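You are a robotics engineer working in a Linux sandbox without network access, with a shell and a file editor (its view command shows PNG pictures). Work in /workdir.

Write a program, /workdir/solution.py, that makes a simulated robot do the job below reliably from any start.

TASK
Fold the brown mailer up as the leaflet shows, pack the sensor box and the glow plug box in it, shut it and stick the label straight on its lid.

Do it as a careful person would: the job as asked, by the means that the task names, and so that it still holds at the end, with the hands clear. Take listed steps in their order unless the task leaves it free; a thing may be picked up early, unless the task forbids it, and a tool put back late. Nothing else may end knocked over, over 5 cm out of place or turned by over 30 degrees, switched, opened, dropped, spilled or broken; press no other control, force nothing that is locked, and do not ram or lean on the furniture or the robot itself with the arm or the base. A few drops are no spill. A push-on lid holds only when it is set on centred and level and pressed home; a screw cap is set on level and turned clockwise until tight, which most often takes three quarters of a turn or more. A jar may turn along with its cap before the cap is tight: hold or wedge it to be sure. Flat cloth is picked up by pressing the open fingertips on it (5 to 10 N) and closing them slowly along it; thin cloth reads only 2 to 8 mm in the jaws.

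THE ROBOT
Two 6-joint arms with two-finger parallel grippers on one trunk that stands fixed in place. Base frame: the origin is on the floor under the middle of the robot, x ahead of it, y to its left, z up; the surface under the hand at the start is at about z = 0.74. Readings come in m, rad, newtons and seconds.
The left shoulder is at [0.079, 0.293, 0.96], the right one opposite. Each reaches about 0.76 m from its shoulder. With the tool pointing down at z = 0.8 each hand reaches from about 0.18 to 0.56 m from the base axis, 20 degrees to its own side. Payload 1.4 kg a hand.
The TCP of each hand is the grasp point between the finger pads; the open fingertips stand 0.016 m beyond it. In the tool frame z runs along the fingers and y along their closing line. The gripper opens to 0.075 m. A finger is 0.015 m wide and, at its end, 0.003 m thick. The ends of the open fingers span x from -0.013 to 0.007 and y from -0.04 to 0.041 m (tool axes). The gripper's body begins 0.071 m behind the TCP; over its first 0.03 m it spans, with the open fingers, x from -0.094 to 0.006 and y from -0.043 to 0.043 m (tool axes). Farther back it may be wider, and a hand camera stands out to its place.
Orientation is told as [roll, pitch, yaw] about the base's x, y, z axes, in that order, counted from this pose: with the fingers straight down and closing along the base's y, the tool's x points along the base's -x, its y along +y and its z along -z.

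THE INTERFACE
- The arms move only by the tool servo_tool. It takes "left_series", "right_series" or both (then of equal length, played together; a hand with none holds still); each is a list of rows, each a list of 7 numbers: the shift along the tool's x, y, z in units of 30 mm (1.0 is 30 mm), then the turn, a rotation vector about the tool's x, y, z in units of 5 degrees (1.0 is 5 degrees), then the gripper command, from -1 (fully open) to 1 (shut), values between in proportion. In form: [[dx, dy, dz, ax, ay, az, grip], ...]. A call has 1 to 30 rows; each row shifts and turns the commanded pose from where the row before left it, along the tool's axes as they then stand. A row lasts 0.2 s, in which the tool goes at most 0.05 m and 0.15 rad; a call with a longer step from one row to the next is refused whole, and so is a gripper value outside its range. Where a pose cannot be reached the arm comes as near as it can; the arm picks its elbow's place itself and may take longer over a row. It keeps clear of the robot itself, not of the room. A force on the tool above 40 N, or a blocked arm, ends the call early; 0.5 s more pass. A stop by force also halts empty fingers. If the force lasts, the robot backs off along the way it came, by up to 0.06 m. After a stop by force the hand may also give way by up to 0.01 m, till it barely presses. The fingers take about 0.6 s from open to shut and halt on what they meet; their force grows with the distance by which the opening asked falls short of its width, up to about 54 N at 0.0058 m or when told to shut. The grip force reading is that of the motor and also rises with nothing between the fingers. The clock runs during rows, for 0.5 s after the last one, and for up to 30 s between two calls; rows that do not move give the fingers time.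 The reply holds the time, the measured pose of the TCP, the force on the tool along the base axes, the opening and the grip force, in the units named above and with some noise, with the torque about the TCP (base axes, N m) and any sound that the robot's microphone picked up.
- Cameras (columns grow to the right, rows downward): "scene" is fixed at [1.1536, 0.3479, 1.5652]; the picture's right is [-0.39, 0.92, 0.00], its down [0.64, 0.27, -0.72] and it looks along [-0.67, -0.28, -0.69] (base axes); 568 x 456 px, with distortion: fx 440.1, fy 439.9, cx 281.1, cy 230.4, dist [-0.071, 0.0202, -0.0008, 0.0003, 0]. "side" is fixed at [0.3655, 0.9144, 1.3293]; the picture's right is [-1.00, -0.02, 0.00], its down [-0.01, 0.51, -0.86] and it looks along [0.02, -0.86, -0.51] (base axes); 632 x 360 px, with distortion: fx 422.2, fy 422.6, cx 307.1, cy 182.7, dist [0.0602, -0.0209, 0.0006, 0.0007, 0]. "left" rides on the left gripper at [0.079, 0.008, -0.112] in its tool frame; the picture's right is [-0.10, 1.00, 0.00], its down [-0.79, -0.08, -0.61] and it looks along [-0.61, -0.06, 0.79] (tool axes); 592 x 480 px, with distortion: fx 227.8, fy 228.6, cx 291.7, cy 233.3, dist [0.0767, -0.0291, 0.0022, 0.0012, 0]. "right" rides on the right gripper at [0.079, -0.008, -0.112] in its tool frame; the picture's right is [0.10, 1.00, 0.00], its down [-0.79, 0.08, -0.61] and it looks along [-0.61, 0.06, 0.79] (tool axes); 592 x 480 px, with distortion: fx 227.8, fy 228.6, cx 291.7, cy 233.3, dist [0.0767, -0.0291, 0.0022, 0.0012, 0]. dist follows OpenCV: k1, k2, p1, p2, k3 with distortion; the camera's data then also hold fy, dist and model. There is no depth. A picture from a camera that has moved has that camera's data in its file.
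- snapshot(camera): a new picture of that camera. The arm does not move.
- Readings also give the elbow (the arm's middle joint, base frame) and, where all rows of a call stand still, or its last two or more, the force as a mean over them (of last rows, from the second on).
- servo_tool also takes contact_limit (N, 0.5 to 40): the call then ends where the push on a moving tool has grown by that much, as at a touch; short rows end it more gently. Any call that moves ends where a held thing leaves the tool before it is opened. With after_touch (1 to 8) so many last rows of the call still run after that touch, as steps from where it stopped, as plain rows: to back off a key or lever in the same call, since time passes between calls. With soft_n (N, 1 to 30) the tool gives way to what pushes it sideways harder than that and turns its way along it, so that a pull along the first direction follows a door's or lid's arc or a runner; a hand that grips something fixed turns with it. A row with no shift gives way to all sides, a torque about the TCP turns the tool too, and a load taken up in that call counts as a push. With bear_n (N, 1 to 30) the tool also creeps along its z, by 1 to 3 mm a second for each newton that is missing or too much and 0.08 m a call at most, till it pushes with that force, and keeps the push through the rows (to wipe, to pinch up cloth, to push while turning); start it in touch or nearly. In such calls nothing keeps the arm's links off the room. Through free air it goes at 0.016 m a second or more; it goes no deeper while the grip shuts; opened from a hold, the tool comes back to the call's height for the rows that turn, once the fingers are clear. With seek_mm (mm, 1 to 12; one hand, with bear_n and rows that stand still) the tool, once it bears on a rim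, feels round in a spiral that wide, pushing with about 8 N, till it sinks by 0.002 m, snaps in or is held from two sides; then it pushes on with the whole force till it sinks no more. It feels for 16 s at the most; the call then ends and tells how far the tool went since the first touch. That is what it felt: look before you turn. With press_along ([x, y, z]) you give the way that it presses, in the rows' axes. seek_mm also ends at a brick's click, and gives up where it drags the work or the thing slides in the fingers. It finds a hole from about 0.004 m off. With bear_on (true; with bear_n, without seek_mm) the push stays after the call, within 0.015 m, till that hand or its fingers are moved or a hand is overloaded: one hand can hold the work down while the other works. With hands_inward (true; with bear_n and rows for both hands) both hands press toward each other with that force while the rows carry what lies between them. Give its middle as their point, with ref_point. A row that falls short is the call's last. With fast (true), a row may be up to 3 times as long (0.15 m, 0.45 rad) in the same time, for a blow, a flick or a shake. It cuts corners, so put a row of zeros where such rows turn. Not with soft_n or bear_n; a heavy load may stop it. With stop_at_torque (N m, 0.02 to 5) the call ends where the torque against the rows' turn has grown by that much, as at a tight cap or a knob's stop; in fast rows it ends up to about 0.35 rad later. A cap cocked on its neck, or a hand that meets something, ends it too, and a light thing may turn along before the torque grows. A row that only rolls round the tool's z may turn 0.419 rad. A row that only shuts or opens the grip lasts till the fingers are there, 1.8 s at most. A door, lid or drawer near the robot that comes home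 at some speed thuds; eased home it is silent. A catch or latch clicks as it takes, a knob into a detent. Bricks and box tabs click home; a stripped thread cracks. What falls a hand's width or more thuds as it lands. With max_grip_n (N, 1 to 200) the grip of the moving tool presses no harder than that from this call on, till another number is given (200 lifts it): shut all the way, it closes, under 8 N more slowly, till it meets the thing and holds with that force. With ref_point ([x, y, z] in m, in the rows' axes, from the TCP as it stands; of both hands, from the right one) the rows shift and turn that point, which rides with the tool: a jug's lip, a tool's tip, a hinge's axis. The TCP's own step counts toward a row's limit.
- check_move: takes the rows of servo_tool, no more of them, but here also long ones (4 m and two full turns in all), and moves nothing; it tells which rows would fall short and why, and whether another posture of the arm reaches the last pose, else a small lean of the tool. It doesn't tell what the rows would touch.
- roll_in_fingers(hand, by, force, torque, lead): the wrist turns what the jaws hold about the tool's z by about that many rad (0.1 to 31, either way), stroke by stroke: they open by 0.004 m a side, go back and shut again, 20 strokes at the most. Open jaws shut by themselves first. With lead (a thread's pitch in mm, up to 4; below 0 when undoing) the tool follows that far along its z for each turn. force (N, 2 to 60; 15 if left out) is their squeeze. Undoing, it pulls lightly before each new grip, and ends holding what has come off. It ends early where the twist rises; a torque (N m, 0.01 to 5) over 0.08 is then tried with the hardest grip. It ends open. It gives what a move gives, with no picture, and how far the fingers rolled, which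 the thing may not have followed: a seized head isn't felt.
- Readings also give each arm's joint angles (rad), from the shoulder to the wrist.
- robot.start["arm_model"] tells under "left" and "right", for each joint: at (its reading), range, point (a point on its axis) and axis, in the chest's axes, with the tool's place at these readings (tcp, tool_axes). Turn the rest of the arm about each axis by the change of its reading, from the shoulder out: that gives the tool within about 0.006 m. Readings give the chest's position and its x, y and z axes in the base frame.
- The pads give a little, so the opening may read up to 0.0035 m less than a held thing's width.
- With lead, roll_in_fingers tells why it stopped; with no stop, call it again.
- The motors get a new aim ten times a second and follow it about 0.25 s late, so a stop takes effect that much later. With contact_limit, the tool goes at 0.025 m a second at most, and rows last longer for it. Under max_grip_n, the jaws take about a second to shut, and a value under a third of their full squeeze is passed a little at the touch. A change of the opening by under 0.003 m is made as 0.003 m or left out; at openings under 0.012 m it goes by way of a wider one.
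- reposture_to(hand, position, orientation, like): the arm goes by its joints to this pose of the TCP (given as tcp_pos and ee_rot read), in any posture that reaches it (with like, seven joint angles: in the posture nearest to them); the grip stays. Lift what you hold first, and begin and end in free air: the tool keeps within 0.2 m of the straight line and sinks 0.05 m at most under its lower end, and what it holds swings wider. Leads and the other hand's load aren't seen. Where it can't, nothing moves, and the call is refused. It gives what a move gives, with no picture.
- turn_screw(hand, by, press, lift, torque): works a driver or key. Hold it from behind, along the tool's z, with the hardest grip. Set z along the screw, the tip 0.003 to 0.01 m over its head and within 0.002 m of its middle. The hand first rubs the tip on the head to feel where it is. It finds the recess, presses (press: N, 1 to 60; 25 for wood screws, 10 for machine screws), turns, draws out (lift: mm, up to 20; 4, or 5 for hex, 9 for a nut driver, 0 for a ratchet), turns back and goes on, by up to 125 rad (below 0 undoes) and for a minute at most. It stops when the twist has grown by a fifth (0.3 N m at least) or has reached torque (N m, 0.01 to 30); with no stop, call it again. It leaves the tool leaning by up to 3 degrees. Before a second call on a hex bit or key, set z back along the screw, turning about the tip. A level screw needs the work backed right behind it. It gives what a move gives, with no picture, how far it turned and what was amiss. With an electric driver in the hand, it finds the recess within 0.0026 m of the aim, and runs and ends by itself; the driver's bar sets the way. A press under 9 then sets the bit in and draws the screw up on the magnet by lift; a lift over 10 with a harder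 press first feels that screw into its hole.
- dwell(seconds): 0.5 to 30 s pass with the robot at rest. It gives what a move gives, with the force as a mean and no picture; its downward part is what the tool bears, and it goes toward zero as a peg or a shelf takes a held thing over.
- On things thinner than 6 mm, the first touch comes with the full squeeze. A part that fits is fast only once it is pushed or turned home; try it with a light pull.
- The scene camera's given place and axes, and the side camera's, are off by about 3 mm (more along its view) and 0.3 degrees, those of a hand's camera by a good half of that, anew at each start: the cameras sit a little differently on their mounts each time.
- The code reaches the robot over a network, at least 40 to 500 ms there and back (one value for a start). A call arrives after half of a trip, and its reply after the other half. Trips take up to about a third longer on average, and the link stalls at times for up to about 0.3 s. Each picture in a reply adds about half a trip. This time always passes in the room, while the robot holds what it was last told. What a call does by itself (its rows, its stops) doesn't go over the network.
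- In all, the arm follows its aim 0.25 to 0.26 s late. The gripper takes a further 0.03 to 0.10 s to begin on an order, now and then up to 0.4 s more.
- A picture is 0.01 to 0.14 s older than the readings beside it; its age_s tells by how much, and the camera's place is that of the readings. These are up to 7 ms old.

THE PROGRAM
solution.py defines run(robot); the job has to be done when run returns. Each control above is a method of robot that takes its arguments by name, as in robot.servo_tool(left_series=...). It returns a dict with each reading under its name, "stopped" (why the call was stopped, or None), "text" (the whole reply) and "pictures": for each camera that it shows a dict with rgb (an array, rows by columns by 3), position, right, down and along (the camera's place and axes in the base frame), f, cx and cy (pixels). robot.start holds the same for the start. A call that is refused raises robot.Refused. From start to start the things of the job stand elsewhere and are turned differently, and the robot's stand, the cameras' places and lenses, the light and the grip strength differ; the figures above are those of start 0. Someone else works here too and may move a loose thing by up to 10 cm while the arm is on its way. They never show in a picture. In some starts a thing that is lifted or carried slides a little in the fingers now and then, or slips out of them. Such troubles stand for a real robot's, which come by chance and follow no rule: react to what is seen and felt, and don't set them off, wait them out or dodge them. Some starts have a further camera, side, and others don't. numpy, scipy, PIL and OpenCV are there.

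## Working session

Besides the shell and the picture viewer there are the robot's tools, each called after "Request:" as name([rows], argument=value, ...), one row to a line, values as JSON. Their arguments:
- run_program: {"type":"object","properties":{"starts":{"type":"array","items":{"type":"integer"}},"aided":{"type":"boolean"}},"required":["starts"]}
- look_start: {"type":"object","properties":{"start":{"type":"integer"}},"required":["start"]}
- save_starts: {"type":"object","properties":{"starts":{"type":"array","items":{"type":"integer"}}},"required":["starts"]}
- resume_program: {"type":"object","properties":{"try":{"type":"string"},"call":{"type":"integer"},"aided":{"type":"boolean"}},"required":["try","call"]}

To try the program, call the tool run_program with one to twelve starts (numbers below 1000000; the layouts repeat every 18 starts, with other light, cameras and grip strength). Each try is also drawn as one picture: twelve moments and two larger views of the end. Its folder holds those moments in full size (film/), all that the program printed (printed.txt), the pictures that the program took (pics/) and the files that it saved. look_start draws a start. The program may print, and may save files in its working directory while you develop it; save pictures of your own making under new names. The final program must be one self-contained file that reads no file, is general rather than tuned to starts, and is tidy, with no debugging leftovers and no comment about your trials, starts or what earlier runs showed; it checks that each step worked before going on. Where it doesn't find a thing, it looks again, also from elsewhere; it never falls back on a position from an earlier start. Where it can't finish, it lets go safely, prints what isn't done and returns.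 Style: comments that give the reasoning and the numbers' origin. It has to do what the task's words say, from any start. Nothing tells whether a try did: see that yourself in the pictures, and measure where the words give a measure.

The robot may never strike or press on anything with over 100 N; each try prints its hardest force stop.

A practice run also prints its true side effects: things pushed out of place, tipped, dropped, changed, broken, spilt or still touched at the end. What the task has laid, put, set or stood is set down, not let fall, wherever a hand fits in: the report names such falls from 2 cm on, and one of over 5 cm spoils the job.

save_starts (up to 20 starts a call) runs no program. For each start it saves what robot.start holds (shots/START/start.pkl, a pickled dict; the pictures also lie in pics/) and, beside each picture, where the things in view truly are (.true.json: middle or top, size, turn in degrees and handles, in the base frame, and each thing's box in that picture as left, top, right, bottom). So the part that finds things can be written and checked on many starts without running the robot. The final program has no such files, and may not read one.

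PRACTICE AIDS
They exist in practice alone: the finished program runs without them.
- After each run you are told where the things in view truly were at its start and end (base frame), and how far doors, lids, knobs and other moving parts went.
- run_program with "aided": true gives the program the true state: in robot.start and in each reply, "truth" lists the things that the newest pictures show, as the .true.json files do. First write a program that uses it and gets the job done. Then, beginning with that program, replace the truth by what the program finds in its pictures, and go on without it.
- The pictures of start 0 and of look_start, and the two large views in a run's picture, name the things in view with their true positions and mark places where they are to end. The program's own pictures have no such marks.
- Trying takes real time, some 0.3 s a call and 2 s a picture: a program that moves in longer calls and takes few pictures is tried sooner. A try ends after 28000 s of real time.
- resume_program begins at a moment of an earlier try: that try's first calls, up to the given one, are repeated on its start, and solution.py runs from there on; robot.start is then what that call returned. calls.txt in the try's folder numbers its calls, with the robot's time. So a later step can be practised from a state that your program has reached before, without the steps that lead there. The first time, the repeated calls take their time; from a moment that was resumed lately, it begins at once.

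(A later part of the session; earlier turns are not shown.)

```bash
cd /workdir && cat src/80_job.py
```

```text
# ------------------------------------------------------------------ the job

LATCHED = {"outer": 90, "top": 82, "inner": 97, "front ear": 90, "back ear": 90}    # a finished side wall's creases
SHUT = ("lid", "tuck", "left wing", "right wing")                                   # all square once the lid is shut


class Step:
    """A part of the job: its words, how it is done and checked, the hardest poses that it asks
    of the hands (in the mailer's frame), and the hand and wall that hold the mailer meanwhile.
    A step that only eases later ones may be passed over when it will not succeed."""

    def __init__(self, what, act, done, clamp=None, eases=False, **aims):
        self.what, self.act, self.done, self.clamp, self.eases = what, act, done, clamp, eases
        self.tries = 5
        self.needs = [(hand, aim) for hand in aims for aim in aims[hand]]
        if clamp:
            self.needs += [(clamp[0], backed(clamp_aim(*clamp), 0.055)), (clamp[0], clamp_aim(*clamp).pushing(-HOLD_N * Z))]


class Job(Handler):
    def __init__(self, robot):
        super().__init__(robot)
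        self.latched = set()    # the finished side walls
        self.closed = False     # whether the lid has been seen shut
        self.label_held = None  # the right hand's swing and flip while it holds the label
        self.pressed = False    # whether the label has been pressed on
        self.label = None       # x, y, yaw of the label on the lid, in the mailer's frame

    # -------------------------------------------------------------- front and back wall

    def stroke(self, hand, flap):
        """Lifts a flat flap's edge off the table."""
        self.pin(hand, stroke_aim(hand, flap, -2), 18, 0.04 * Z)
        # The jaws shut no farther than the flap is long, or the hind finger would slide onto it.
        length = EDGES[flap][2]
        self.grip(hand, (length - 0.5) / 1000, max_grip_n=200)
        # The last mm take up the pads' give: gently, unless the table's friction alone takes 8 N.
        self.grip(hand, (length - 4) / 1000, max_grip_n=13 if self.reading[hand + "_finger_force"] < 8 else 200)
        # The first degrees go slowly, so that the unloaded fingertip slides up to the edge before it rises.
        self.move(hand, self.placed([stroke_aim(hand, flap, a, length - 4, 19) for a in (-1.5, -1, -0.5, 0.5, 4, 10, 20, 30, 40)]), 0.1)
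        self.trace("stroked", 90)
        self.move(hand, self.placed([stroke_aim(hand, flap, 40, 75, 10)]), max_grip_n=200)
        self.move(hand, self.placed([stroke_aim(hand, flap, a).moved(z * Z) for a, z in ((40, 0.008), (20, 0.04))]), 0.1)
        self.tracker.expect(f"{hand} {flap}" if flap == "inner" else flap, 12)

    def expect_wall(self, wall, angle):
        """The ears are dragged back a little as they leave the table."""
        self.tracker.expect(wall, angle)
        for side in SIDE:
            self.tracker.expect(f"{side} {wall} ear", -9, 4)

    def raise_back(self):
        self.pin("right", BACK_PIN, 16)
        self.go("left", back_aim(*BACK_START).moved(0.05 * Z))
        self.arrive("left", back_aim(*BACK_START))
        self.drive("left", self.placed([back_aim(*p) for p in BACK]), tries=2, limit=10)
        self.robot.dwell(seconds=28)
        self.trace("peak", 120)
        out = [back_aim(a, 0, 50, 108, -70, lean, 70) for a, lean in ((140, 32), (115, 38), (95, 46), (78, 50))]
        self.ease("left", out + [backed(out[-1], 0.04)])
        self.let_go("right", mm(0, -40, 40))
        self.expect_wall("back", 82)
        self.tracker.expect("lid", -2, 4)

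    def raise_front(self):
        self.park("right")
        self.pin("left", FRONT_PIN, way=mm(0, -35, 30))
        first = front_aim(0, 80).moved(0.005 * Z)
        self.go("right", first.moved(0.05 * Z))
        self.arrive("right", first)
        way = [(min(self.angle("front") - 6, 20), 60), (25, 57), (45, 53), (62, 47), (78, 41), (90, 39), (115, 41), (140, 45), (156, 46)]
        way = self.placed([front_aim(*p) for p in way])
        self.drive("right", way[:5], tries=0, limit=11)
        # At the top of the arc the loaded wrist would spring up over the rim, so the push is turned downward.
        push = self.arms["right"].push[:3]
        self.move("right", [way[5].pushing(push - 0.45 * np.linalg.norm(push[:2]) * Z)], 0.1)
        self.drive("right", way[6:], tries=2, limit=11)
        self.robot.dwell(seconds=28)
        self.trace("peak", 80)
        self.ease("right", [front_aim(a, 46) for a in (140, 115, 95, 78)] + [backed(front_aim(78, 46), 0.03)])
        self.let_go("left", mm(0, -25, 30), mm(0, -50, 85))
        self.expect_wall("front", 87)

    # -------------------------------------------------------------- side walls

    def fold_ear(self, side, wall):
        lean, now = self.angle(wall), self.angle(f"{side} {wall} ear")
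        first = ear_aim(side, wall, now, lean, 18, 26)
        self.go(side, backed(first, 0.04))
        self.arrive(side, first)
        # Beyond 90 degrees the push bends the wall outward, so the finger slides down the ear meanwhile.
        way = [ear_aim(side, wall, a, min(90, lean + 6 * (a > 0)), 4, np.interp(a, [70, 130], [26, 12]))
               for a in (now, 10, 50, 75, 100, 125, 146) if a >= now]
        self.drive(side, self.placed(way), limit=8, tries=2)
        self.trace("ear", 100)
        self.robot.dwell(seconds=8)
        out = [ear_aim(side, wall, a, lean, 4, 14) for a in (120, 95, 68)]
        self.ease(side, out + [backed(out[-1], 0.04)])
        self.tracker.expect(f"{side} {wall} ear", 86)

    def right_back_wall(self, side):
        """Pulls the back wall upright by its ear."""
        lean = self.angle("back")
        grasp = at(side, on_panel("right back ear", (122, 96, 1.4), ear=90, back=lean), -90, 30, -90, 30)
        self.pinch(side, grasp, 0.045, 0.025)
        self.drive(side, self.placed([Aim(about(mm(0, WALL_Y, 1.4), X * rad(96 - lean)) @ grasp.at)]), limit=5, tries=1)
        self.trace("righted", 0)
        here = Aim(self.goal(side), 0.03)
        self.move(side, [here, backed(here, 0.045)])
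        self.tracker.expect("back", 86, 4)

    def roll_wall(self, side):
        sprung, stood = self.angle(f"{side} outer") > 30, self.angle(f"{side} outer") > 85
        if not sprung and not self.latched and self.angle("back") < 84:
            self.right_back_wall(side)
        first, *way = [roll_aim(side, *p) for p in (ROLL_AGAIN if sprung else ROLL_UP) + ROLL_DOWN]
        self.go(side, first.moved(0.04 * Z))
        self.arrive(side, first)
        self.clicks = 0
        self.drive(side, self.placed(way), tries=0)
        self.trace("rolled", 0)
        clicked = self.seat_tabs(side)
        self.move(side, self.placed([side_grasp(side, 26, 32)]))
        self.release(side, 0.032, 0.075)
        self.check_wall(side, clicked, stood)

    def check_wall(self, side, clicked, stood):
        """A wall whose tabs are out springs open. It is latched if it stands after both were
        heard to click, or if it stood already and still does after being pressed once more."""
        parts = ("outer", "top", "inner")
        for part in parts:
            self.tracker.expect(f"{side} {part}", LATCHED[part], 12 if part == "outer" and not clicked else 4)
        self.look()
        outer, top, inner = (self.angle(f"{side} {part}") for part in parts)
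        if outer > 80 and clicked or outer > 85 and top + inner > 165 and stood:
            self.latched.add(side)
            for part, angle in LATCHED.items():
                self.tracker.lock(f"{side} {part}", angle)
            for wall in ("front", "back"):      # held upright by their ears
                self.tracker.lock(wall, 89)
        elif outer < 30:    # the finger has passed over the flap
            self.tracker.expect(f"{side} top", 0, 2)
            self.tracker.expect(f"{side} inner", 6)

    def seat_tabs(self, side):
        """Pinches the wall, which slides its tabs along the floor to their slots, and works downward
        until both click. Rocking lets the outer pad slip, so that the inner one can draw them in."""
        for width in (0.0085, 0.0095, 0.009, 0.008, 0.01):
            self.move(side, self.placed([side_grasp(side, 36, 22)]), 0.06)
            self.grip(side, width)
            self.trace(f"pinched {self.reading[side + '_finger_force']}", 0)
            for z, lean in ((34, 44), (32, 22), (28, 40)):
                if self.clicks < 2:
                    self.move(side, self.placed([side_grasp(side, z, lean=lean).pushing(-16 * Z)]), 0.06)
                    self.trace(f"rocked {self.reading[side + '_finger_force']}", 0)
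            if self.clicks >= 2:
                return True
        return False

    # -------------------------------------------------------------- packing

    def pack(self, name):
        down = berth_aim(name, self.take(name))
        # Where there is room, the box stays low over the table as far as the lid and then goes round its wing.
        for step in (mm(-215, 140, 18), mm(-215, 40, 112), mm(-160, 0, 112)):
            aim = down.moved(step - down.at[1, 3] * Y)
            box = apply(self.tracker.frame @ aim.at, self.arms["left"].load[:, :3])
            if self.room_here([("left", aim)]) > 0.4 and clearance((box, 0.02), self.obstacles()) > 0:
                self.bear(aim.within(self.tracker.frame))
        self.bear(self.placed([down.moved(0.085 * Z)])[0])
        self.confirm("left")
        self.lower(self.placed([backed(down, 0.068)])[0])
        self.put_down(self.placed([down])[0], 0.008, 0.085)

    def push_forward(self):
        """Spreads the jaws between the first box and the back wall, which leaves 10 mm for the tuck.

        A plain push would slide the light mailer along."""
        self.go("left", backed(spread_aim(0), 0.085))
        self.arrive("left", spread_aim(0))
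        self.move("left", self.placed([spread_aim(t) for t in np.linspace(0.2, 1, 7)]), 0.05)
        self.drive("left", [], limit=3, tolerance=0.0015, tries=2)
        end = Aim(spread_aim(1).at, 0.03)
        self.move("left", self.placed([end, backed(end, 0.085)]), 0.1)
        del self.packed["glow plug box"]

    # -------------------------------------------------------------- the lid

    def bend_tuck(self):
        def turning(lid, tuck, rest):
            return Aim(tuck_grasp("right", lid, tuck).at, torque=0.23 * rad(tuck - rest) * X)

        self.pinch("right", tuck_grasp("right", self.angle("lid"), self.angle("tuck"), 36), 0.075, 0.055)
        self.move("right", self.placed([turning(-14, 50, 24), turning(-22, 80, 40), turning(-28, 108, 55)]), 0.08)
        self.trace("bent", 90, 10)
        self.move("right", self.placed([turning(-20, 80, 55), turning(-14, 55, 55)]), 0.08)
        self.release("right", 0.04, 0.075)
        self.tracker.expect("lid", -4, 4)
        self.tracker.expect("tuck", 50)

    def fold_wing(self, side):
        lid, now = self.angle("lid"), rad(self.angle(f"{side} wing"))
        first = wing_aim(side, lid, WING_X + 46 * np.cos(now), 46 * np.sin(now) - 20, 56)
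        self.go(side, backed(first, 0.035))
        self.arrive(side, first)
        self.drive(side, self.placed([wing_aim(side, lid, *p) for p in WING]), limit=8, tries=2)
        self.move(side, self.placed([wing_aim(side, lid, 46, 20, 21.5)]), 0.05)
        self.trace("wing", 60)
        self.robot.dwell(seconds=8)
        self.move(side, self.placed([wing_aim(side, lid, *p) for p in ((52, 40, 50), (80, 42, 56), (115, 36, 56))]), 0.1)
        self.tracker.expect(f"{side} wing", 96)

    def push_tuck(self, lid, tuck, *jaws, limit):
        """One short push on the tuck, and a look at it; returns the angle that the lid has come to."""
        self.drive("right", self.placed([tuck_aim(lid, tuck, *jaws)]), limit=limit, tries=1)
        self.tracker.loosen(0.0015, 1)
        self.tracker.expect("lid", lid, 8)
        self.tracker.expect("tuck", tuck, 8)
        if self.tracker.follow(self.views()) <= POOR_FIT:
            raise Moved("the mailer slips away")
        tip = inverse(self.tracker.frames[NAMES.index("tuck")]) @ self.tip("right")
        along = tip[1, 3] + abs(tip[1, 1]) * self.width("right") / 2
        self.trace(f"tuck {lid:.0f}/{tuck:.0f} seen {self.angle('lid'):.0f}/{self.angle('tuck'):.0f} r {along * 1000 - TUCK_Y:.0f}", 0)
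        if not TUCK_Y + 10 < along * 1000 < TUCK_END + 2:
            raise Failed("the finger slides off the tuck")
        return self.angle("lid")

    def tuck_in(self):
        lid, now = self.angle("lid"), self.angle("tuck")
        first = tuck_aim(lid, now, off=16)
        self.go("right", first.moved(0.03 * Z))
        self.arrive("right", first)
        # Both creases give under the one finger, so it has to go along with the lid as that is seen to lean.
        for tuck in np.arange(98, now, -7)[::-1]:
            lid = self.push_tuck(lid + np.interp(tuck, [70, 90], [3, 0]), tuck, limit=4)
        for least, *rest in TUCK_IN[:2]:
            lid = self.push_tuck(max(least, lid + 2), *rest, limit=7)
        if self.angle("tuck") < 103:
            raise Failed("the tuck does not bend far enough to pass inside the front wall")
        self.drive("right", self.placed([tuck_aim(*p) for p in TUCK_IN[2:]]), limit=8, tries=2)
        self.trace("pinch", 90, 3)

    def shut(self):
        again = self.angle("lid") > 66 and self.angle("tuck") > 78
        if again:
            self.go("right", LID_DOWN[0].moved(0.03 * Z))
        else:
            self.pin("left", rim_aim("left"), 20, mm(-25, 0, 35))
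            self.tuck_in()
        self.move("right", self.placed(LID_DOWN), 0.05)
        self.trace("shut", 90, 3)
        self.robot.dwell(seconds=28)
        self.let_go("right", 0.05 * Z)
        if not again:
            self.let_go("left", mm(-25, 0, 35))
        for crease in SHUT:
            self.tracker.expect(crease, 90, 12 if crease == "lid" else 4)
        self.look()
        # Seen along the front wall, a shut lid may read 7 degrees open; then a second pressing has to do.
        self.closed = self.angle("lid") > (79 if again else 85) and self.angle("tuck") > 78
        if self.closed:
            for crease in SHUT:
                self.tracker.lock(crease, 90)

    # -------------------------------------------------------------- the label

    def label_way(self):
        """The swing and flip with which the right hand can best both take the label and lay it."""
        feeder = inverse(self.things["feeder"][0])

        def score(way):
            taking = feeder @ np.array([backed(label_aim(-28, 4, 35, *way), 0.035).at, label_aim(-16, 80, 35, *way).at])
            here = self.room_here([("right", aim) for aim in sum(label_path(*way), [])])
            return min(1, self.comfort("right", taking, 0.03, panel_blocks(self.tracker["mailer"])).min()) + 0.4 * max(here, 0) - abs(way[0]) / 300

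        return max(((swing, flip) for swing in (0, 15, -15, 30, -30) for flip in (1, -1)), key=score)

    def take_label(self):
        """Peels the label off the feeder by its overhanging end, once there is room to lay it."""
        self.park("left")
        way = self.label_way()
        self.settle([("right", aim) for aim in sum(label_path(*way), [])] + [("left", LABEL_PINS[0])])
        grasp = label_aim(-28, 4, 35, *way, 30)
        feeder = inverse(self.things["feeder"][0])
        before = backed(grasp, 0.035).within(feeder)
        self.reach("right", before)
        self.find_label()
        if gap(feeder, inverse(self.things["feeder"][0]))[0] > 0.015:
            raise Moved("the label keeps moving")
        self.come_back("right", before)
        feeder = inverse(self.things["feeder"][0])
        for aim in (backed(grasp, 0.02), grasp):
            self.move("right", [aim.within(feeder)])
            self.trim("right")
        self.grip("right", 0)
        self.move("right", [label_aim(y, z, 35, *way).within(feeder) for y, z in ((-26, 14), (-20, 30), (-16, 50), (-16, 80))], 0.04)
        self.label_held = way
        self.trace("label taken", 0)

    def lay_label(self):
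        if self.label is not None:
            raise Failed("it has stuck askew and cannot be taken off again")
        if not self.label_held:
            self.take_label()
        down, out = label_path(*self.label_held)
        self.reach("right", self.placed(down)[0])
        self.glance("right")
        self.arrive("right", down[0])
        self.move("right", self.placed(down[1:]), 0.04)
        self.label_held = None
        # The glue holds on to the lower finger, so the other hand pins the label while that is drawn out.
        self.pin("left", self.roomiest("left", LABEL_PINS), 8, mm(-15, 0, 35))
        self.move("right", self.placed(out), 0.03)
        self.let_go("left", mm(-15, 0, 35))
        self.trace("label laid", 0)
        self.press_label()

    def press_label(self):
        """Presses the label on from end to end, with the hand that has more room."""
        ways = {hand: [label_press(hand, y) for y in (27, 0, -27)] for hand in ("right", "left")}
        hand = max(ways, key=lambda hand: min(0.7, self.room_here([(hand, aim) for aim in ways[hand]])))
        self.settle([(hand, aim) for aim in ways[hand]])
        self.park(OTHER[hand])
        self.go(hand, ways[hand][0].moved(0.03 * Z))
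        for aim in self.placed(ways[hand]):
            self.press(hand, aim, 10)
            self.let_go(hand)
        self.let_go(hand, 0.05 * Z)
        self.pressed = True

    def review(self):
        """Once the lid is shut, it is searched for the label as well."""
        super().review()
        for hand in ("right", "left") if self.closed and not self.label_held else ():
            self.peer(hand, apply(self.tracker.frame, LABEL_SEAT[:3, 3]), range(90, 271, 30), (60, 78), 0.22)
            self.label = self.spot_on_mailer("label", self.look(), LABEL_SEAT[2, 3], ())
            self.trace(f"label on lid {None if self.label is None else self.label * [1e3, 1e3, 57.3]}")
            if self.label is not None or not self.pressed:
                break

    def is_labelled(self):
        return self.label is not None and abs(wrap(self.label[2], np.pi)) < rad(8)

    # -------------------------------------------------------------- the order of work

    def stages(self):
        """The leaflet's steps, in groups within which a step may be undone by a later one."""
        def over(crease, angle, carrier=None):
            """A fold is past mending, and so counts as done, once the panel that follows it is well on its way."""
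            return lambda: self.angle(crease) > angle or carrier is not None and self.angle(carrier) > 50

        def edge(hand, flap):
            crease, carrier = {"front": ("front", None), "tuck": ("tuck", "back"), "inner": (f"{hand} inner", f"{hand} outer")}[flap]
            return Step(f"lifting the {crease} flap's edge", partial(self.stroke, hand, flap), over(crease, 9, carrier), eases=True,
                        **{hand: [stroke_aim(hand, flap, tilt, 75, 20) for tilt in (0, 20, 40)]})

        def side_wall(side, clamp):
            steps = [edge(side, "inner")]
            for wall in ("front", "back"):
                first = ear_aim(side, wall, -13, 85, 18, 26)
                aims = [backed(first, 0.04), first, ear_aim(side, wall, 146, 88), backed(ear_aim(side, wall, 68, 88), 0.04)]
                steps.append(Step(f"folding the {side} {wall} ear", partial(self.fold_ear, side, wall),
                                  over(f"{side} {wall} ear", 62, f"{side} outer"), clamp, **{side: aims}))
            aims = [roll_aim(side, *p) for p in (ROLL_UP + ROLL_DOWN)[::2]] + [backed(side_grasp(side, 18), 0.085)]
            return steps + [Step(f"rolling the {side} wall", partial(self.roll_wall, side), lambda: side in self.latched, clamp, **{side: aims})]

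        def box(name):
            return Step(f"packing the {name}", partial(self.pack, name), lambda: name in self.packed,
                        left=[berth_aim(name), berth_aim(name).moved(0.085 * Z)])

        def wing(side):
            return Step(f"folding the {side} wing", partial(self.fold_wing, side), over(f"{side} wing", 82, "lid"), (OTHER[side], "front"),
                        **{side: [backed(wing_aim(side, -6, 128, -20, 56), 0.035), *(wing_aim(side, -6, *p) for p in WING[1::2])]})

        clearing = [Step(f"moving the {name} out of the way", partial(self.set_aside, name), partial(self.aside, name), eases=True)
                    for name in BOXES]
        folding = [
            [edge("left", "front")],
            [edge("left", "tuck"),
             Step("raising the back wall", self.raise_back, over("back", 70), right=[BACK_PIN.pushing(-HOLD_N * Z)],
                  left=[back_aim(*p) for p in [BACK_START] + BACK[1::2]])],
            [edge("left", "front"),
             Step("raising the front wall", self.raise_front, over("front", 72), left=[FRONT_PIN.pushing(-HOLD_N * Z)],
                  right=[front_aim(*p) for p in ((0, 80), (45, 52), (90, 37), (120, 41), (156, 46))])],
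            [edge("right", "inner")],
            side_wall("left", ("right", "front")),
            side_wall("right", ("left", "side")),
        ]
        return [clearing + stage for stage in folding] + [
            [box("glow plug box"),
             Step("making room for the second box", self.push_forward, lambda: self.packed["glow plug box"][1] < -0.019, eases=True,
                  left=[spread_aim(0), backed(spread_aim(1), 0.085)])],
            [box("sensor box")],
            [Step("bending the tuck", self.bend_tuck, over("tuck", 36, "lid"), ("left", "front"),
                  right=[backed(tuck_grasp("right", -14, 20, 36), 0.075), tuck_grasp("right", -28, 108)]),
             wing("right"), wing("left"),
             Step("shutting the lid", self.shut, lambda: self.closed, left=[rim_aim("left").pushing(-20 * Z)],
                  right=[tuck_aim(-3, 48, off=16).moved(0.03 * Z), *(tuck_aim(*p) for p in TUCK_IN), LID_DOWN[1]])],
            [Step("laying the label straight on the lid", self.lay_label, self.is_labelled),
             Step("pressing the label on", self.press_label, lambda: self.pressed)],
        ]

    def attempt(self, step, later):
        self.trace("== " + step.what)
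        self.settle(step.needs, *later[:4])
        if step.clamp:
            self.clamp(*step.clamp)
        else:
            self.unclamp()
            for hand in set(HANDS) - {hand for hand, _ in step.needs} if step.needs else ():
                self.park(hand)
        step.act()

    @staticmethod
    def pending(stages):
        """The steps from the first undone one on."""
        return list(dropwhile(lambda step: step.eases and step.tries <= 0 or step.done(), sum(stages, [])))

    def work(self, stages):
        """Does the first step that the pictures show undone until a stage is complete; takes finished stages off the list."""
        while stages:
            if not self.pending(stages[:1]):
                del stages[0]
                continue
            step, *later = self.pending(stages)
            if step.tries <= 0:
                raise Failed(f"{step.what} did not succeed")
            try:
                self.attempt(step, [other.needs for other in later if other.needs])
                step.tries -= 1
                self.awkward = []
            except (Failed, self.robot.Refused) as trouble:
                print(f"{step.what}: {trouble}")
                step.tries -= 0.5 if isinstance(trouble, Moved) else 1
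                self.withdraw()
                if isinstance(trouble, Blocked):
                    self.awkward.append(self.tracker["mailer"][:3].copy())
                    self.park_both()
                self.tracker.loosen(0.005, 7)
            self.review()
```

```bash
cd /workdir && cat src/75_handle.py
```

```text
# ------------------------------------------------------------------ holding and moving things

HOLD_N, DRAG_N, GENTLE_N = 25.0, 11.0, 9.0
NEAR_EDGE = 0.30                   # the table begins up to 0.28 m ahead of the robot
CLEAR_Y = 0.42                     # the blank and the hands sweep the table up to here
EASY_PLACE = np.array([0.42, 0.42, TABLE])      # there the left hand can take a box however it is turned
WORK_PLACES = grid_of(np.arange(0.35, 0.53, 0.0125), np.arange(-0.14, 0.29, 0.02), rad(np.arange(-130, 6, 5)))


class Handler(Watcher):
    """Holds, slides and carries the mailer and the boxes."""

    def __init__(self, robot):
        super().__init__(robot)
        self.taken_at = None    # where the left hand last lifted a box
        self.awkward = []       # places of the mailer at which the arms have got in each other's way in this step

    def go(self, hand, aim):
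        """Travels to an aim in the mailer's frame and makes sure that the mailer is still there."""
        self.reach(hand, aim.within(self.tracker.frame))
        self.confirm(hand)

    def come_back(self, hand, aim):
        """Returns to an aim in the base frame, if the hand has gone elsewhere to look or to make way."""
        if np.dot(gap(self.goal(hand), aim.at), [1, 0.1]) > 0.025:
            self.reach(hand, aim)

    def confirm(self, hand):
        before = self.tracker["mailer"][:3].copy()
        self.glance(hand)
        if way_length(way_between(before, self.tracker["mailer"][:3])) > 0.015:
            raise Moved("the mailer keeps moving")

    def roomiest(self, hand, aims):
        """The first of some aims in the mailer's frame that leaves room to the other arm, or else the best."""
        chain, poses = self.chains[hand], self.tracker.frame @ np.array([aim.at for aim in aims])
        between_arms = apart(arm_balls(chain, np.nan_to_num(chain.angles(poses)), 0), self.balls(OTHER[hand]))
        return aims[np.argmax(np.minimum(self.comfort(hand, poses, 0, self.things.values()), between_arms / 0.02).clip(max=1))]

    def trim(self, hand):
        """Takes out what friction leaves of a move; returns the force that this takes."""
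        self.drive(hand, [], limit=4, tolerance=0.0015, tries=2)
        return self.arms[hand].push[:3]

    def arrive(self, hand, aim):
        self.move(hand, self.placed([aim]))
        return self.trim(hand)

    def pin(self, hand, aim, force=HOLD_N, way=0.06 * Z):
        """Presses the fingertips on the mailer, coming in from the given way."""
        self.go(hand, aim.moved(way))
        self.press(hand, aim.within(self.tracker.frame), force)

    def press(self, hand, aim, force):
        """Down by position first: force alone would bend the soft wrist and slide the tips."""
        self.move(hand, [aim.moved(0.008 * Z)])
        trim = self.trim(hand) * [1, 1, 0]
        self.lean_on(hand, aim.moved(-0.006 * Z).pushing(trim), aim, force)

    def lean_on(self, hand, first, aim, force):
        """The joints' friction adds to the force that is read, so the robot may stop; then less has to do."""
        for share in (1, 0.7, 0.5):
            if self.move(hand, [first, aim.pushing(-share * force * Z)], 0.06):
                return

    def let_go(self, hand, *way):
        here = Aim(self.goal(hand))
        self.move(hand, [here, here.moved(0.01 * Z)] + [here.moved(self.tracker.frame[:3, :3] @ step) for step in way], 0.12)

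    def release(self, hand, width=0.034, distance=0.06):
        here = Aim(self.goal(hand))
        self.move(hand, [here], 0.1)
        self.grip(hand, width, max_grip_n=200)
        self.move(hand, [backed(here, distance)])

    def ease(self, hand, aims):
        """Goes back with a springy flap: the force is gone by the third aim."""
        force = self.arms[hand].push[:3]
        self.move(hand, [aim.pushing(force * max(0, 1 - (i + 1) / 3)) for i, aim in enumerate(self.placed(aims))], 0.12)

    def pinch(self, hand, grasp, distance, near):
        """Takes a standing panel between the jaws, lining them up just before it."""
        self.go(hand, backed(grasp, distance))
        self.arrive(hand, backed(grasp, near))
        self.arrive(hand, grasp)
        self.grip(hand, 0)

    def clamp(self, hand, wall):
        """Holds the mailer down by its front wall, kept upright, or by a finished side wall."""
        if self.clamped == (hand, wall):
            return
        self.unclamp()
        if wall == "front":
            self.pinch(hand, front_grasp(OTHER[hand], self.angle("front"), width=30), 0.05, 0.028)
        else:
            self.pinch(hand, side_grasp(hand, 42, width=34), 0.06, 0.04)
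        self.clamped = hand, wall
        held, = self.placed([clamp_aim(hand, wall)])
        self.lean_on(hand, held, held, HOLD_N)
        if wall == "front":
            self.tracker.expect("front", 90, 3)

    def unclamp(self):
        if self.clamped:
            hand, self.clamped = self.clamped[0], None
            self.release(hand)
            self.glance(hand)

    # -------------------------------------------------------------- finding room

    def mailer_gap(self, places):
        """How far the mailer, folded as it is now, would be from the other things at these places."""
        poses = panel_poses(np.r_[0, 0, 0, self.tracker["mailer"][3:]])
        rim = np.vstack([apply(poses[name], OUTLINES[name]) for name in NAMES]) - TABLE * Z
        rim = rim[np.linalg.norm(rim[:, :2], axis=1) > 0.1][::2]
        return clearance((apply(frame_at(places), rim), 0), self.things.values())

    def room(self, places, needs):
        """The least comfort of some (hand, aim) pairs with the mailer at each of these places."""
        score, frames = np.full(len(places), 1.3), frame_at(places)
        for place in self.awkward:
            score = np.minimum(score, 0.2 + way_length(way_between(place, places)) / 0.06)
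        for hand, aim in needs:
            keep = np.flatnonzero(score > 0)
            poses = frames[keep] @ aim.at
            on_table = 1 + (poses[:, 0, 3] - NEAR_EDGE) / 0.03 + 99 * (aim.at[2, 3] > 0.01)
            push = np.hstack([frames[keep, :3, :3] @ part for part in aim.push.reshape(2, 3)]) if aim.push.any() else None
            score[keep] = np.min([score[keep], on_table, self.comfort(hand, poses, aim.width, self.things.values(), push=push, frames=frames[keep])], 0)
        return score

    def room_here(self, needs):
        return self.room(self.tracker["mailer"][None, :3], needs)[0]

    def choose_place(self, needs, *later):
        """The place with most room for a step, and for as many later ones as can be; and that room."""
        now = self.tracker["mailer"][:3]
        places = np.vstack([now, WORK_PLACES])
        score = self.room(places, needs)
        places, score = places[score > 0], score[score > 0]
        score = np.minimum(score, self.mailer_gap(places) / 0.02)
        if not (score > 0.05).any():
            raise Failed("there is no room to work on the mailer")
        worth, lasting = np.interp(score, [-9, 0.8, 1.3], [-9, 0.8, 1]) - 0.4 * way_length(way_between(now, places)), score
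        for more in later:
            lasting = np.minimum(lasting, self.room(places, more))
            worth = worth + np.interp(lasting, [0.5, 0.8, 1.3], [0, 0.15, 0.2])
        return places[np.argmax(worth)], score[np.argmax(worth)]

    def next_leg(self, place):
        """The first straight stretch of a way to a place on which the mailer keeps clear of things."""
        now = self.tracker["mailer"][:3]
        short = way_between(now, place)
        ends, vias = [], []
        for change in (short, short - [0, 0, 2 * np.pi * np.sign(short[2])])[:1 + (abs(short[2]) > rad(100))]:
            middle = grid_of(np.arange(0.3, 0.53, 0.03), np.arange(-0.06, 0.25, 0.04), now[2] + change[2] * np.array([0, 0.5, 1]))
            vias += [now + change, *middle]
            ends += [now + change] * (1 + len(middle))
        vias, ends = np.array(vias), np.array(ends)
        length = way_length(vias - now) + way_length(ends - vias) + 0.03 * (vias != ends).any(1)
        wanted, best = min(0.02, self.mailer_gap(np.array([now, place])).min() - 0.004), (-np.inf,)
        for i in np.argsort(length):
            if way_length(vias[i] - now) > 0.025 or i == 0:
                spare = self.mailer_gap(np.vstack([np.linspace(now, vias[i], 14), np.linspace(vias[i], ends[i], 14)])).min() - wanted
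                best = max(best, (min(spare, 0) - 0.01 * length[i], i))
                if spare >= 0:
                    break
        change = vias[best[1]] - now
        return change / np.ceil(abs(change[2]) / rad(65) + 1e-6)     # a wrist can follow about that far

    def settle(self, needs, *later):
        """Moves the mailer until the hands have room for a step."""
        if self.room_here(needs) > 0.6:
            return
        for tries in range(10):
            (place, best), now = self.choose_place(needs, *later), self.tracker["mailer"][:3]
            if self.room_here(needs) > (0.6 - 0.05 * tries) * min(1, best) and way_length(way_between(now, place)) < 0.03:
                return
            self.unclamp()
            self.trace(f"to {place[:2] * 1000} {deg(place[2]):.0f} room {best:.2f}")
            change = self.next_leg(place)
            shifts = [self.carry] if self.angle("front") > 65 and self.angle("lid") < 45 else [self.drag, partial(self.drag, detour=0)]
            if not any(shift(change * share) for share in (1, 0.5, 0.25) for shift in shifts):
                if self.room_here(needs) > 0.15:
                    return
                raise Failed("the hands cannot move the mailer where it is needed")
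            self.look()
        raise Failed("the mailer does not stay where it is needed")

    def drag(self, change, detour=1):
        """Slides the mailer by x, y, yaw under a fingertip of each hand; False if they cannot reach."""
        state = self.tracker["mailer"].copy()
        # Fingertips creep over the card by about a fifth of their way, and lose the first few mm.
        places = state[:3] + np.linspace(0, 1.17 + 0.006 / way_length(change), 7)[:, None] * change
        # They slip when they turn it on the spot, but not while it slides: so it is taken aside and back.
        aside = detour * np.interp(0.3 * abs(change[2]) - np.linalg.norm(change[:2]), [0, 0.01, 0.07], [0, 0.02, 0.035])
        middles = places[3] + aside * np.array([heading(a) for a in rad(np.arange(0, 360, 45))])
        middle = middles[np.argmax(3 * np.minimum(self.mailer_gap(middles), 0.03) - np.linalg.norm(middles[:, :2] - WORK_PLACES[:, :2].mean(0), axis=1))]
        frames = frame_at(places + np.bartlett(7)[:, None] * (middle - places[3]))
        poses = panel_poses(state)
        if self.angle("lid") > 80:
            spots, flat, standing = [mm(x, y, 69) for x in (-62, 62) for y in (-25, 0, 25)], ["lid"], []
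        else:
            flat = [name for name in NAMES if poses[name][2, 2] > 0.998]
            standing = panel_blocks(state, [name for name in NAMES if poses[name][2, 2] < 0.9])
            spots = [mm(x, y, 2.8) for x in (-55, 0, 55) for y in (-85, 0, 88, 173, 245)] + [mm(x, 0, 2.8) for x in (-195, -125, 125, 195)]
        ground = [(back, low - 0.02 * Z, high + 0.02 * Z) for back, low, high in panel_blocks(state, flat)]
        options = {hand: [] for hand in HANDS}
        for hand in HANDS:
            chain = self.chains[hand]
            for spot in spots:
                point = apply(frames[3], spot)
                # A finger that creeps off the card's edge would jam on the table.
                creep = 0.3 * (apply(frames[-1], spot) - apply(frames[0], spot)) @ frames[3, :3, :3]
                around = apply(frames[0], spot + creep + 0.012 * np.array([X, -X, Y, -Y]))
                if clearance((around[:, None], 0), ground).max() > 0.002 or clearance((apply(frames[0], [spot]), 0), ground) > 0:
                    continue
                home = (chain.point[0] - point) * [1, 1, 0]
                push = np.c_[DRAG_N * (0.4 * unit(np.gradient(apply(frames, [spot])[:, 0], axis=0)) - Z), np.zeros((7, 3))]
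                for camera, lean, toward in [(camera, *way) for camera in (0, 60, -60)
                                             for way in ((0, home), (25, home), (25, -SIDE[hand] * Y))]:
                    path = frames @ inverse(frames[3]) @ tool(point, turn(Z * rad(camera)) @ home, lean, toward)
                    score = self.comfort(hand, path, 0, self.things.values(), push=push, frames=frames).min()
                    if score > 0.4 and path[:, 0, 3].min() > NEAR_EDGE - 0.06 * (spot[2] < 0.01):
                        balls = arm_balls(chain, chain.angles(path), 0)
                        options[hand].append((min(score, clearance((balls[0][0], balls[1]), standing) / 0.025), path, balls))
        best = (0.4, None)
        for left in options["left"]:
            for right in options["right"]:
                score = min(left[0], right[0], np.interp(gap(left[1][0], right[1][0])[0], [0, 0.1, 0.35], [0, 0.6, 1.2]))
                if score > best[0]:
                    score = min(score, apart(left[2], right[2]).min() / 0.05)
                    best = max(best, (score, (left[1], right[1])), key=lambda option: option[0])
        if best[1] is None:
            return False
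        for hand, path in zip(HANDS, best[1]):
            self.go(hand, Aim(inverse(frames[0]) @ shifted(path[0], 0.04 * Z), 0.004))
        paths = {hand: self.tracker.frame @ inverse(frames[0]) @ path for hand, path in zip(HANDS, best[1])}
        self.come_back("left", Aim(shifted(paths["left"][0], 0.04 * Z)))
        self.move_both({hand: [Aim(shifted(path[0], 0.008 * Z)), Aim(path[0], force=-DRAG_N * Z)] for hand, path in paths.items()}, 0.08)
        # The table's friction, about 0.4 of the push, is made up for ahead of time.
        self.move_both({hand: [Aim(B, force=DRAG_N * (0.4 * unit((B - A)[:3, 3]) - Z)) for A, B in zip(path, path[1:])]
                        for hand, path in paths.items()}, 0.08)
        for _ in range(3):
            if max(np.linalg.norm(self.behind(hand)[:2]) for hand in HANDS) < 0.008:
                break
            with suppress(Failed):
                self.move_both({hand: [Aim(path[-1], force=self.arms[hand].push[:3] + 0.7 * self.correction(hand, np.array([X, Y])))]
                                for hand, path in paths.items()})
        ends = {hand: Aim(pose(self.tip(hand)[:3, 3], self.goal(hand)[:3, :3])) for hand in HANDS}
        self.move_both({hand: [end.pushing(-DRAG_N * Z), end, end.moved(0.05 * Z)] for hand, end in ends.items()}, 0.1)
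        self.tracker.expect_place(state[:3] + change, 0.02)
        return True

    def carry(self, change):
        """Moves the mailer by x, y, yaw by its front wall; False if no hand can."""
        wall, places = self.angle("front"), self.tracker["mailer"][:3] + np.linspace(0, 1, 7)[:, None] * change
        frames = frame_at(places)
        panels = panel_blocks(self.tracker["mailer"], [name for name in NAMES if name != "front"])

        def score(way):
            hand, grasp = way
            entry = frames[0] @ np.array([grasp.at, backed(grasp, 0.05).at])
            return min(self.comfort(hand, frames @ grasp.at, 0, self.things.values(), frames=frames).min(),
                       self.comfort(hand, entry, grasp.width, panels, 0.008).min(), 1.2 - abs(grasp.at[0, 2]) / 2)

        hand, grasp = max(((hand, front_grasp(side, wall, x, lean, 30)) for hand in HANDS for side in HANDS
                           for x, lean in [*grid_of((-44, -26, 26), (0, 16, 32)), (-62, 45), (-70, 55)]), key=score)
        if score((hand, grasp)) < 0.35:
            return False
        self.park(OTHER[hand])
        self.pinch(hand, grasp, 0.05, 0.025)
        grasp = Aim(grasp.at)
        self.move(hand, [grasp.moved(0.01 * Z).within(frame) for frame in frames], 0.06)
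        self.tracker.expect_place(places[-1], 0.006)
        self.arrive(hand, grasp)
        self.release(hand, 0.03, 0.05)
        return True

    # -------------------------------------------------------------- the boxes

    def box_way(self, name):
        """How the left hand best takes a box from the table: comfort, flip and lean."""
        back, low, high = self.things[name]
        others = [thing for thing in self.obstacles() if thing is not self.things[name]]

        def score(flip, lean):
            grasp = box_grasp(flip, lean).within(inverse(back))
            poses = np.array([aim.at for aim in (grasp.moved(0.008 * Z), backed(grasp, 0.06), grasp.moved(0.04 * Z))])
            return min(1, self.comfort("left", poses, 2 * high[1] + 0.03, others, 0.008).min()) - lean / 100

        return max((score(flip, lean), flip, lean) for flip in (1, -1) for lean in (0, 10, 20, 30))

    def nudge(self, name):
        """Pushes a box that cannot be taken where it lies toward a better place, square on one of its sides."""
        frame, half = inverse(self.things[name][0]), BOXES[name] / 2
        others = [thing for thing in self.obstacles() if thing is not self.things[name]]
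        home, wanted = self.chains["left"].point[0] - frame[:3, 3], EASY_PLACE - frame[:3, 3]
        options = []
        for side, camera, lean in grid_of(*[rad([0, 90, 180, 270])] * 2, [0, 25, 40, 55]):
            way = frame[:3, :3] @ heading(side)
            length, spare = np.clip(way @ wanted / 2, 0.05, 0.12), 0.012 + 0.011 * np.tan(rad(lean))
            point = frame[:3, 3] - (np.abs(heading(side)) @ half + spare) * way + 0.01 * Z
            # Two fingertips side by side push straighter; one behind the other, they reach 3 cm farther.
            first = Aim(tool(point, turn(Z * camera) @ way, lean, home), 0.02 * abs(np.cos(camera)))
            aims = [first.moved(0.035 * Z), first, first.moved((spare + length) * way)]
            score = min(self.comfort("left", np.array([aim.at for aim in aims]), first.width, others + [TABLE_TOP], 0.006).min(),
                        0.8 + 10 * first.width, 0.5 + clearance((frame[None, :3, 3] + length * way, half[0]), others) / 0.1)
            options.append((score * (1.2 + way @ unit(wanted)) - lean / 400, aims))
        above, first, last = max(options, key=lambda option: option[0])[1]
        if self.box_change(name, above) is not None:
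            self.move("left", [first, last, last.moved(0.05 * Z)], 0.07)
            self.find_box(name)

    def box_change(self, name, aim):
        """Goes to an aim over a box for a closer look: the small motion that corrects its place, or None if it is elsewhere."""
        back = self.things[name][0]
        self.reach("left", aim)
        self.find_box(name)
        if name in self.packed:
            raise Moved(f"the {name} lies in the mailer")
        self.come_back("left", aim)
        change = place_of(back @ inverse(self.things[name][0]))
        change[2] = wrap(change[2], np.pi)      # a box looks the same from both ends
        return inverse(back) @ shifted(frame_at(change), -TABLE * Z) @ back if way_length(change) < 0.02 else None

    def holds(self, name):
        """Whether the left jaws stand as wide as the box is, or as it is high if it has been tipped over."""
        return np.abs(self.width("left") - BOXES[name][1:]).min() < 0.007

    def take(self, name):
        """The left hand lifts a box off the table; returns the lean that it holds it with."""
        for _ in range(6):
            score, flip, lean = self.box_way(name)
            if score < 0.1:
                self.nudge(name)
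                continue
            back, _, high = self.things[name]
            grasp = box_grasp(flip, lean, 2 * high[1] + 0.03).within(inverse(back))
            change = self.box_change(name, backed(grasp, 0.06))
            if change is None:
                continue
            grasp = grasp.within(change)
            for aim in (backed(grasp, 0.025), grasp):
                self.move("left", [aim])
                self.trim("left")
            self.grip("left", 0, max_grip_n=GENTLE_N)
            self.taken_at = Aim(grasp.at)
            if self.holds(name) and self.move("left", [self.taken_at.moved(0.02 * Z)], 0.08) and self.holds(name):
                middle = np.linspace(-1, 1, 5)[:, None] * (high[0] - 0.01) * X + 0.014 * Z
                self.arms["left"].load = np.c_[apply(inverse(box_grasp(flip, lean).at), middle), np.full(5, 0.016)]
                del self.things[name]
                self.trace(f"taken {flip} {lean}")
                return lean
            self.release("left", grasp.width)
        raise Failed(f"the {name} cannot be picked up")

    def unload(self):
        self.arms["left"].load, self.let_go_at = NO_LOAD, np.r_[self.tip("left")[:2, 3], TABLE]

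    def check_load(self, arrived):
        """Makes sure that the box is still in the jaws after a move, which may have been stopped."""
        if not arrived:
            self.grip("left", 0)    # jaws that have just lost the box are still on their way
        if self.width("left") < 0.012:
            self.unload()
            raise Moved("the box has slipped out of the hand")
        return arrived

    def bear(self, aim):
        """Carries the box in the left hand to an aim in the base frame."""
        if not any(self.check_load(self.reach("left", aim)) for _ in range(2)):
            raise Failed("the left arm is held up")

    def lower(self, aim):
        self.check_load(self.move("left", [aim]))
        self.trim("left")
        self.check_load(True)

    def put_down(self, aim, spare, distance):
        """Lowers the box onto what is under it, opens by that much and backs off."""
        self.lower(backed(aim, 0.002))
        self.move("left", [backed(aim, -0.002)])
        self.grip("left", min(FULL_OPENING, self.width("left") + spare), max_grip_n=200)
        self.unload()
        self.move("left", [backed(aim, distance)], 0.1)

    def withdraw(self):
        """A box in the hand first goes back to where it came from."""
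        if len(self.arms["left"].load):
            with suppress(Failed):
                self.bear(self.taken_at.moved(0.02 * Z))
                self.put_down(self.taken_at, 0.025, 0.06)
        super().withdraw()

    def aside(self, name):
        """Whether a box lies out of the way of the folding."""
        if name not in self.things:
            return name in self.packed
        back, low, high = self.things[name]
        return apply(inverse(back), grid_of(*zip(low, high)))[:, 1].min() > CLEAR_Y

    def set_aside(self, name):
        lean = self.take(name)
        spots = frame_at(grid_of(np.arange(0.32, 0.56, 0.015), np.arange(0.45, 0.53, 0.015), rad(np.arange(-180, 180, 30))))
        axis = np.linspace(-0.5, 0.5, 5)[:, None] * (BOXES[name][0] - 0.02) * spots[:, None, :3, 0] + spots[:, None, :3, 3]
        half, grasp = BOXES[name][1] / 2, box_grasp(1, lean)
        score = np.min([self.comfort("left", spots @ aim.at, FULL_OPENING, self.things.values(), 0.012) for aim in (grasp, backed(grasp, 0.06))]
                       + [clearance((axis, half), self.obstacles() + self.off_table) / 0.025, (axis[..., 0].min(1) - NEAR_EDGE) / 0.02,
                          (axis[..., 1].min(1) - half - CLEAR_Y) / 0.025], 0)
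        down = grasp.within(spots[np.argmax(np.minimum(score, 1) - spots[:, 0, 3])])
        self.bear(down.moved(0.02 * Z))
        self.put_down(down, 0.025, 0.06)
```

```bash
cd /workdir && cut -c1-220 runs/070_start114/full.txt | head -90; ls runs/070_start114 runs/070_start114/film
```

```text
  table 0.285 0.730
[32 t=53] label (425,-302,-54) err (6,2,1)
[32 t=53] glow  (437,461,27) err (3,6,0)
[33 t=63] PEER left [383.2 240.  740. ] True
[36 t=63] sens  (700,421,102) err (4,6,-0)
[36 t=63] cal (549,81,36)   PLACE(5,5,0.7) easel [882.6  69.3  -0.2]
  == moving the sensor box out of the way
[40 t=69] sens  (669,513,101) err (-0,8,0)
[44 t=74] sens  (667,515,101) err (-2,10,0)
[48 t=79] sens  (699,471,117) err (1,5,1)
[52 t=82] sens  (697,470,114) err (-1,4,-2)
[56 t=87] sens  (699,519,106) err (1,8,5)
[60 t=90] sens  (695,520,106) err (-3,9,5)
[64 t=96] sens  (727,477,117) err (-1,5,1)
[68 t=99] sens  (725,481,114) err (-3,9,-2)
[72 t=104] sens  (755,433,122) err (1,6,1)
[77 t=112] PEER left [755.2 433.4 740. ] True
[80 t=112] sens  (755,434,122) err (1,7,1)
[85 t=119] sens  (777,417,-32) err (-22,19,7)
moving the sensor box out of the way: the sensor box cannot be picked up
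[89 t=119] look 0.90 (549,81,36)  
  == moving the sensor box out of the way
moving the sensor box out of the way: the left hand cannot reach where it has to go
[95 t=128] look 0.91   PLACE(5,5,0.6)
  == moving the sensor box out of the way
  to [400.  20.] -30 room 1.30
[99 t=142] glance right 1   PLACE(5,5,0.9)
[106 t=150] look 0.95 (487,43,3)  
  to [400.  20.] -30 room 1.30
[108 t=158] glance left 1   PLACE(5,7,0.4)
[110 t=161] glance right 1   PLACE(7,4,0.3)
[118 t=170] look 0.97 (409,10,-30)  
moving the sensor box out of the way: the left hand cannot reach where it has to go
[124 t=181] look 0.96  
  == moving the sensor box out of the way
  to [425.  80.] 0 room 1.30
[135 t=202] look 0.97 (440,87,1)  
moving the sensor box out of the way: the left hand cannot reach where it has to go
[141 t=213] look 0.92  
  == moving the sensor box out of the way
  to [362.5  80. ] -10 room 1.30
[155 t=236] look 0.96 (362,78,-7)  
moving the sensor box out of the way: the left hand cannot reach where it has to go
[161 t=247] look 0.90  
  == lifting the front flap's edge
  to [362.5   0. ] -10 room 1.21
[172 t=265] look 0.93 (367,-1,-10)  
[182 t=287] stroked  l off[-1. -1.7 1.2] F[ 0.  5. -19.] w63.3/4.1 | (362,-4,-10) 
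[188 t=290] look 0.92 (368,4,-11) front=15 
  == lifting the tuck flap's edge
[197 t=307] stroked  l off[3.2 -2.9 1.4] F[-0. -5. -19.] w54.8/4.1 | (364,2,-11) 
[203 t=310] look 0.96 (365,-7,-11) tuck=14 
  == raising the back wall
[250 t=390] peak  l off[-1.6 -0.9 10.1] F[2.5 -5.7 -7.8] r off[-0.1 1.5 4.3] F[ 0.  0. -16.] w0.0/4.8 | (362,-11,-11) 
[256 t=395] look 0.82 (368,-10,-12) back=85 LBE=-11 RBE=-11 
  == raising the front wall
  to [400.  80.] -35 room 0.72
[271 t=422] look 0.86 (394,82,-31) back=73 tuck=20 
  to [487.5 100. ] -65 room 0.86
[276 t=432] glance right 1   PLACE(5,5,0.7)
raising the front wall: the arm would touch the robot
[282 t=440] look 0.93 lid=3 tuck=12 
  == raising the front wall
  to [487.5 100. ] -65 room 0.86
[287 t=453] glance right 1   PLACE(6,4,0.6)
raising the front wall: the arm would touch the robot
[293 t=461] look 0.94 LBE=-8  !tuck=10(16)
  == raising the front wall
  to [475. 100.] -60 room 1.13
raising the front wall: the arm would touch the robot
[303 t=480] look 0.94 LFE=4 
  == raising the front wall
  to [475. 100.] -60 room 1.13
raising the front wall: the arm would touch the robot
[313 t=499] look 0.94  
  == raising the front wall
  to [475. 100.] -60 room 1.13
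[315 t=507] glance left 1   PLACE(5,4,0.9)
raising the front wall: the arm would touch the robot
[323 t=518] look 0.94   !tuck=10(16)
FAILED raising the front wall did not succeed ['raising the front wall']
finished 323 518.0
== ckpt end call 323 t=518
runs/070_start114:
calls.txt
film
film.png
full.txt
log.pkl
pics
printed.txt
solution.py

runs/070_start114/film:
00_0s.png
01_39s.png
02_74s.png
03_99s.png
04_121s.png
05_158s.png
06_225s.png
07_290s.png
08_346s.png
09_418s.png
10_480s.png
11_520s.png
```

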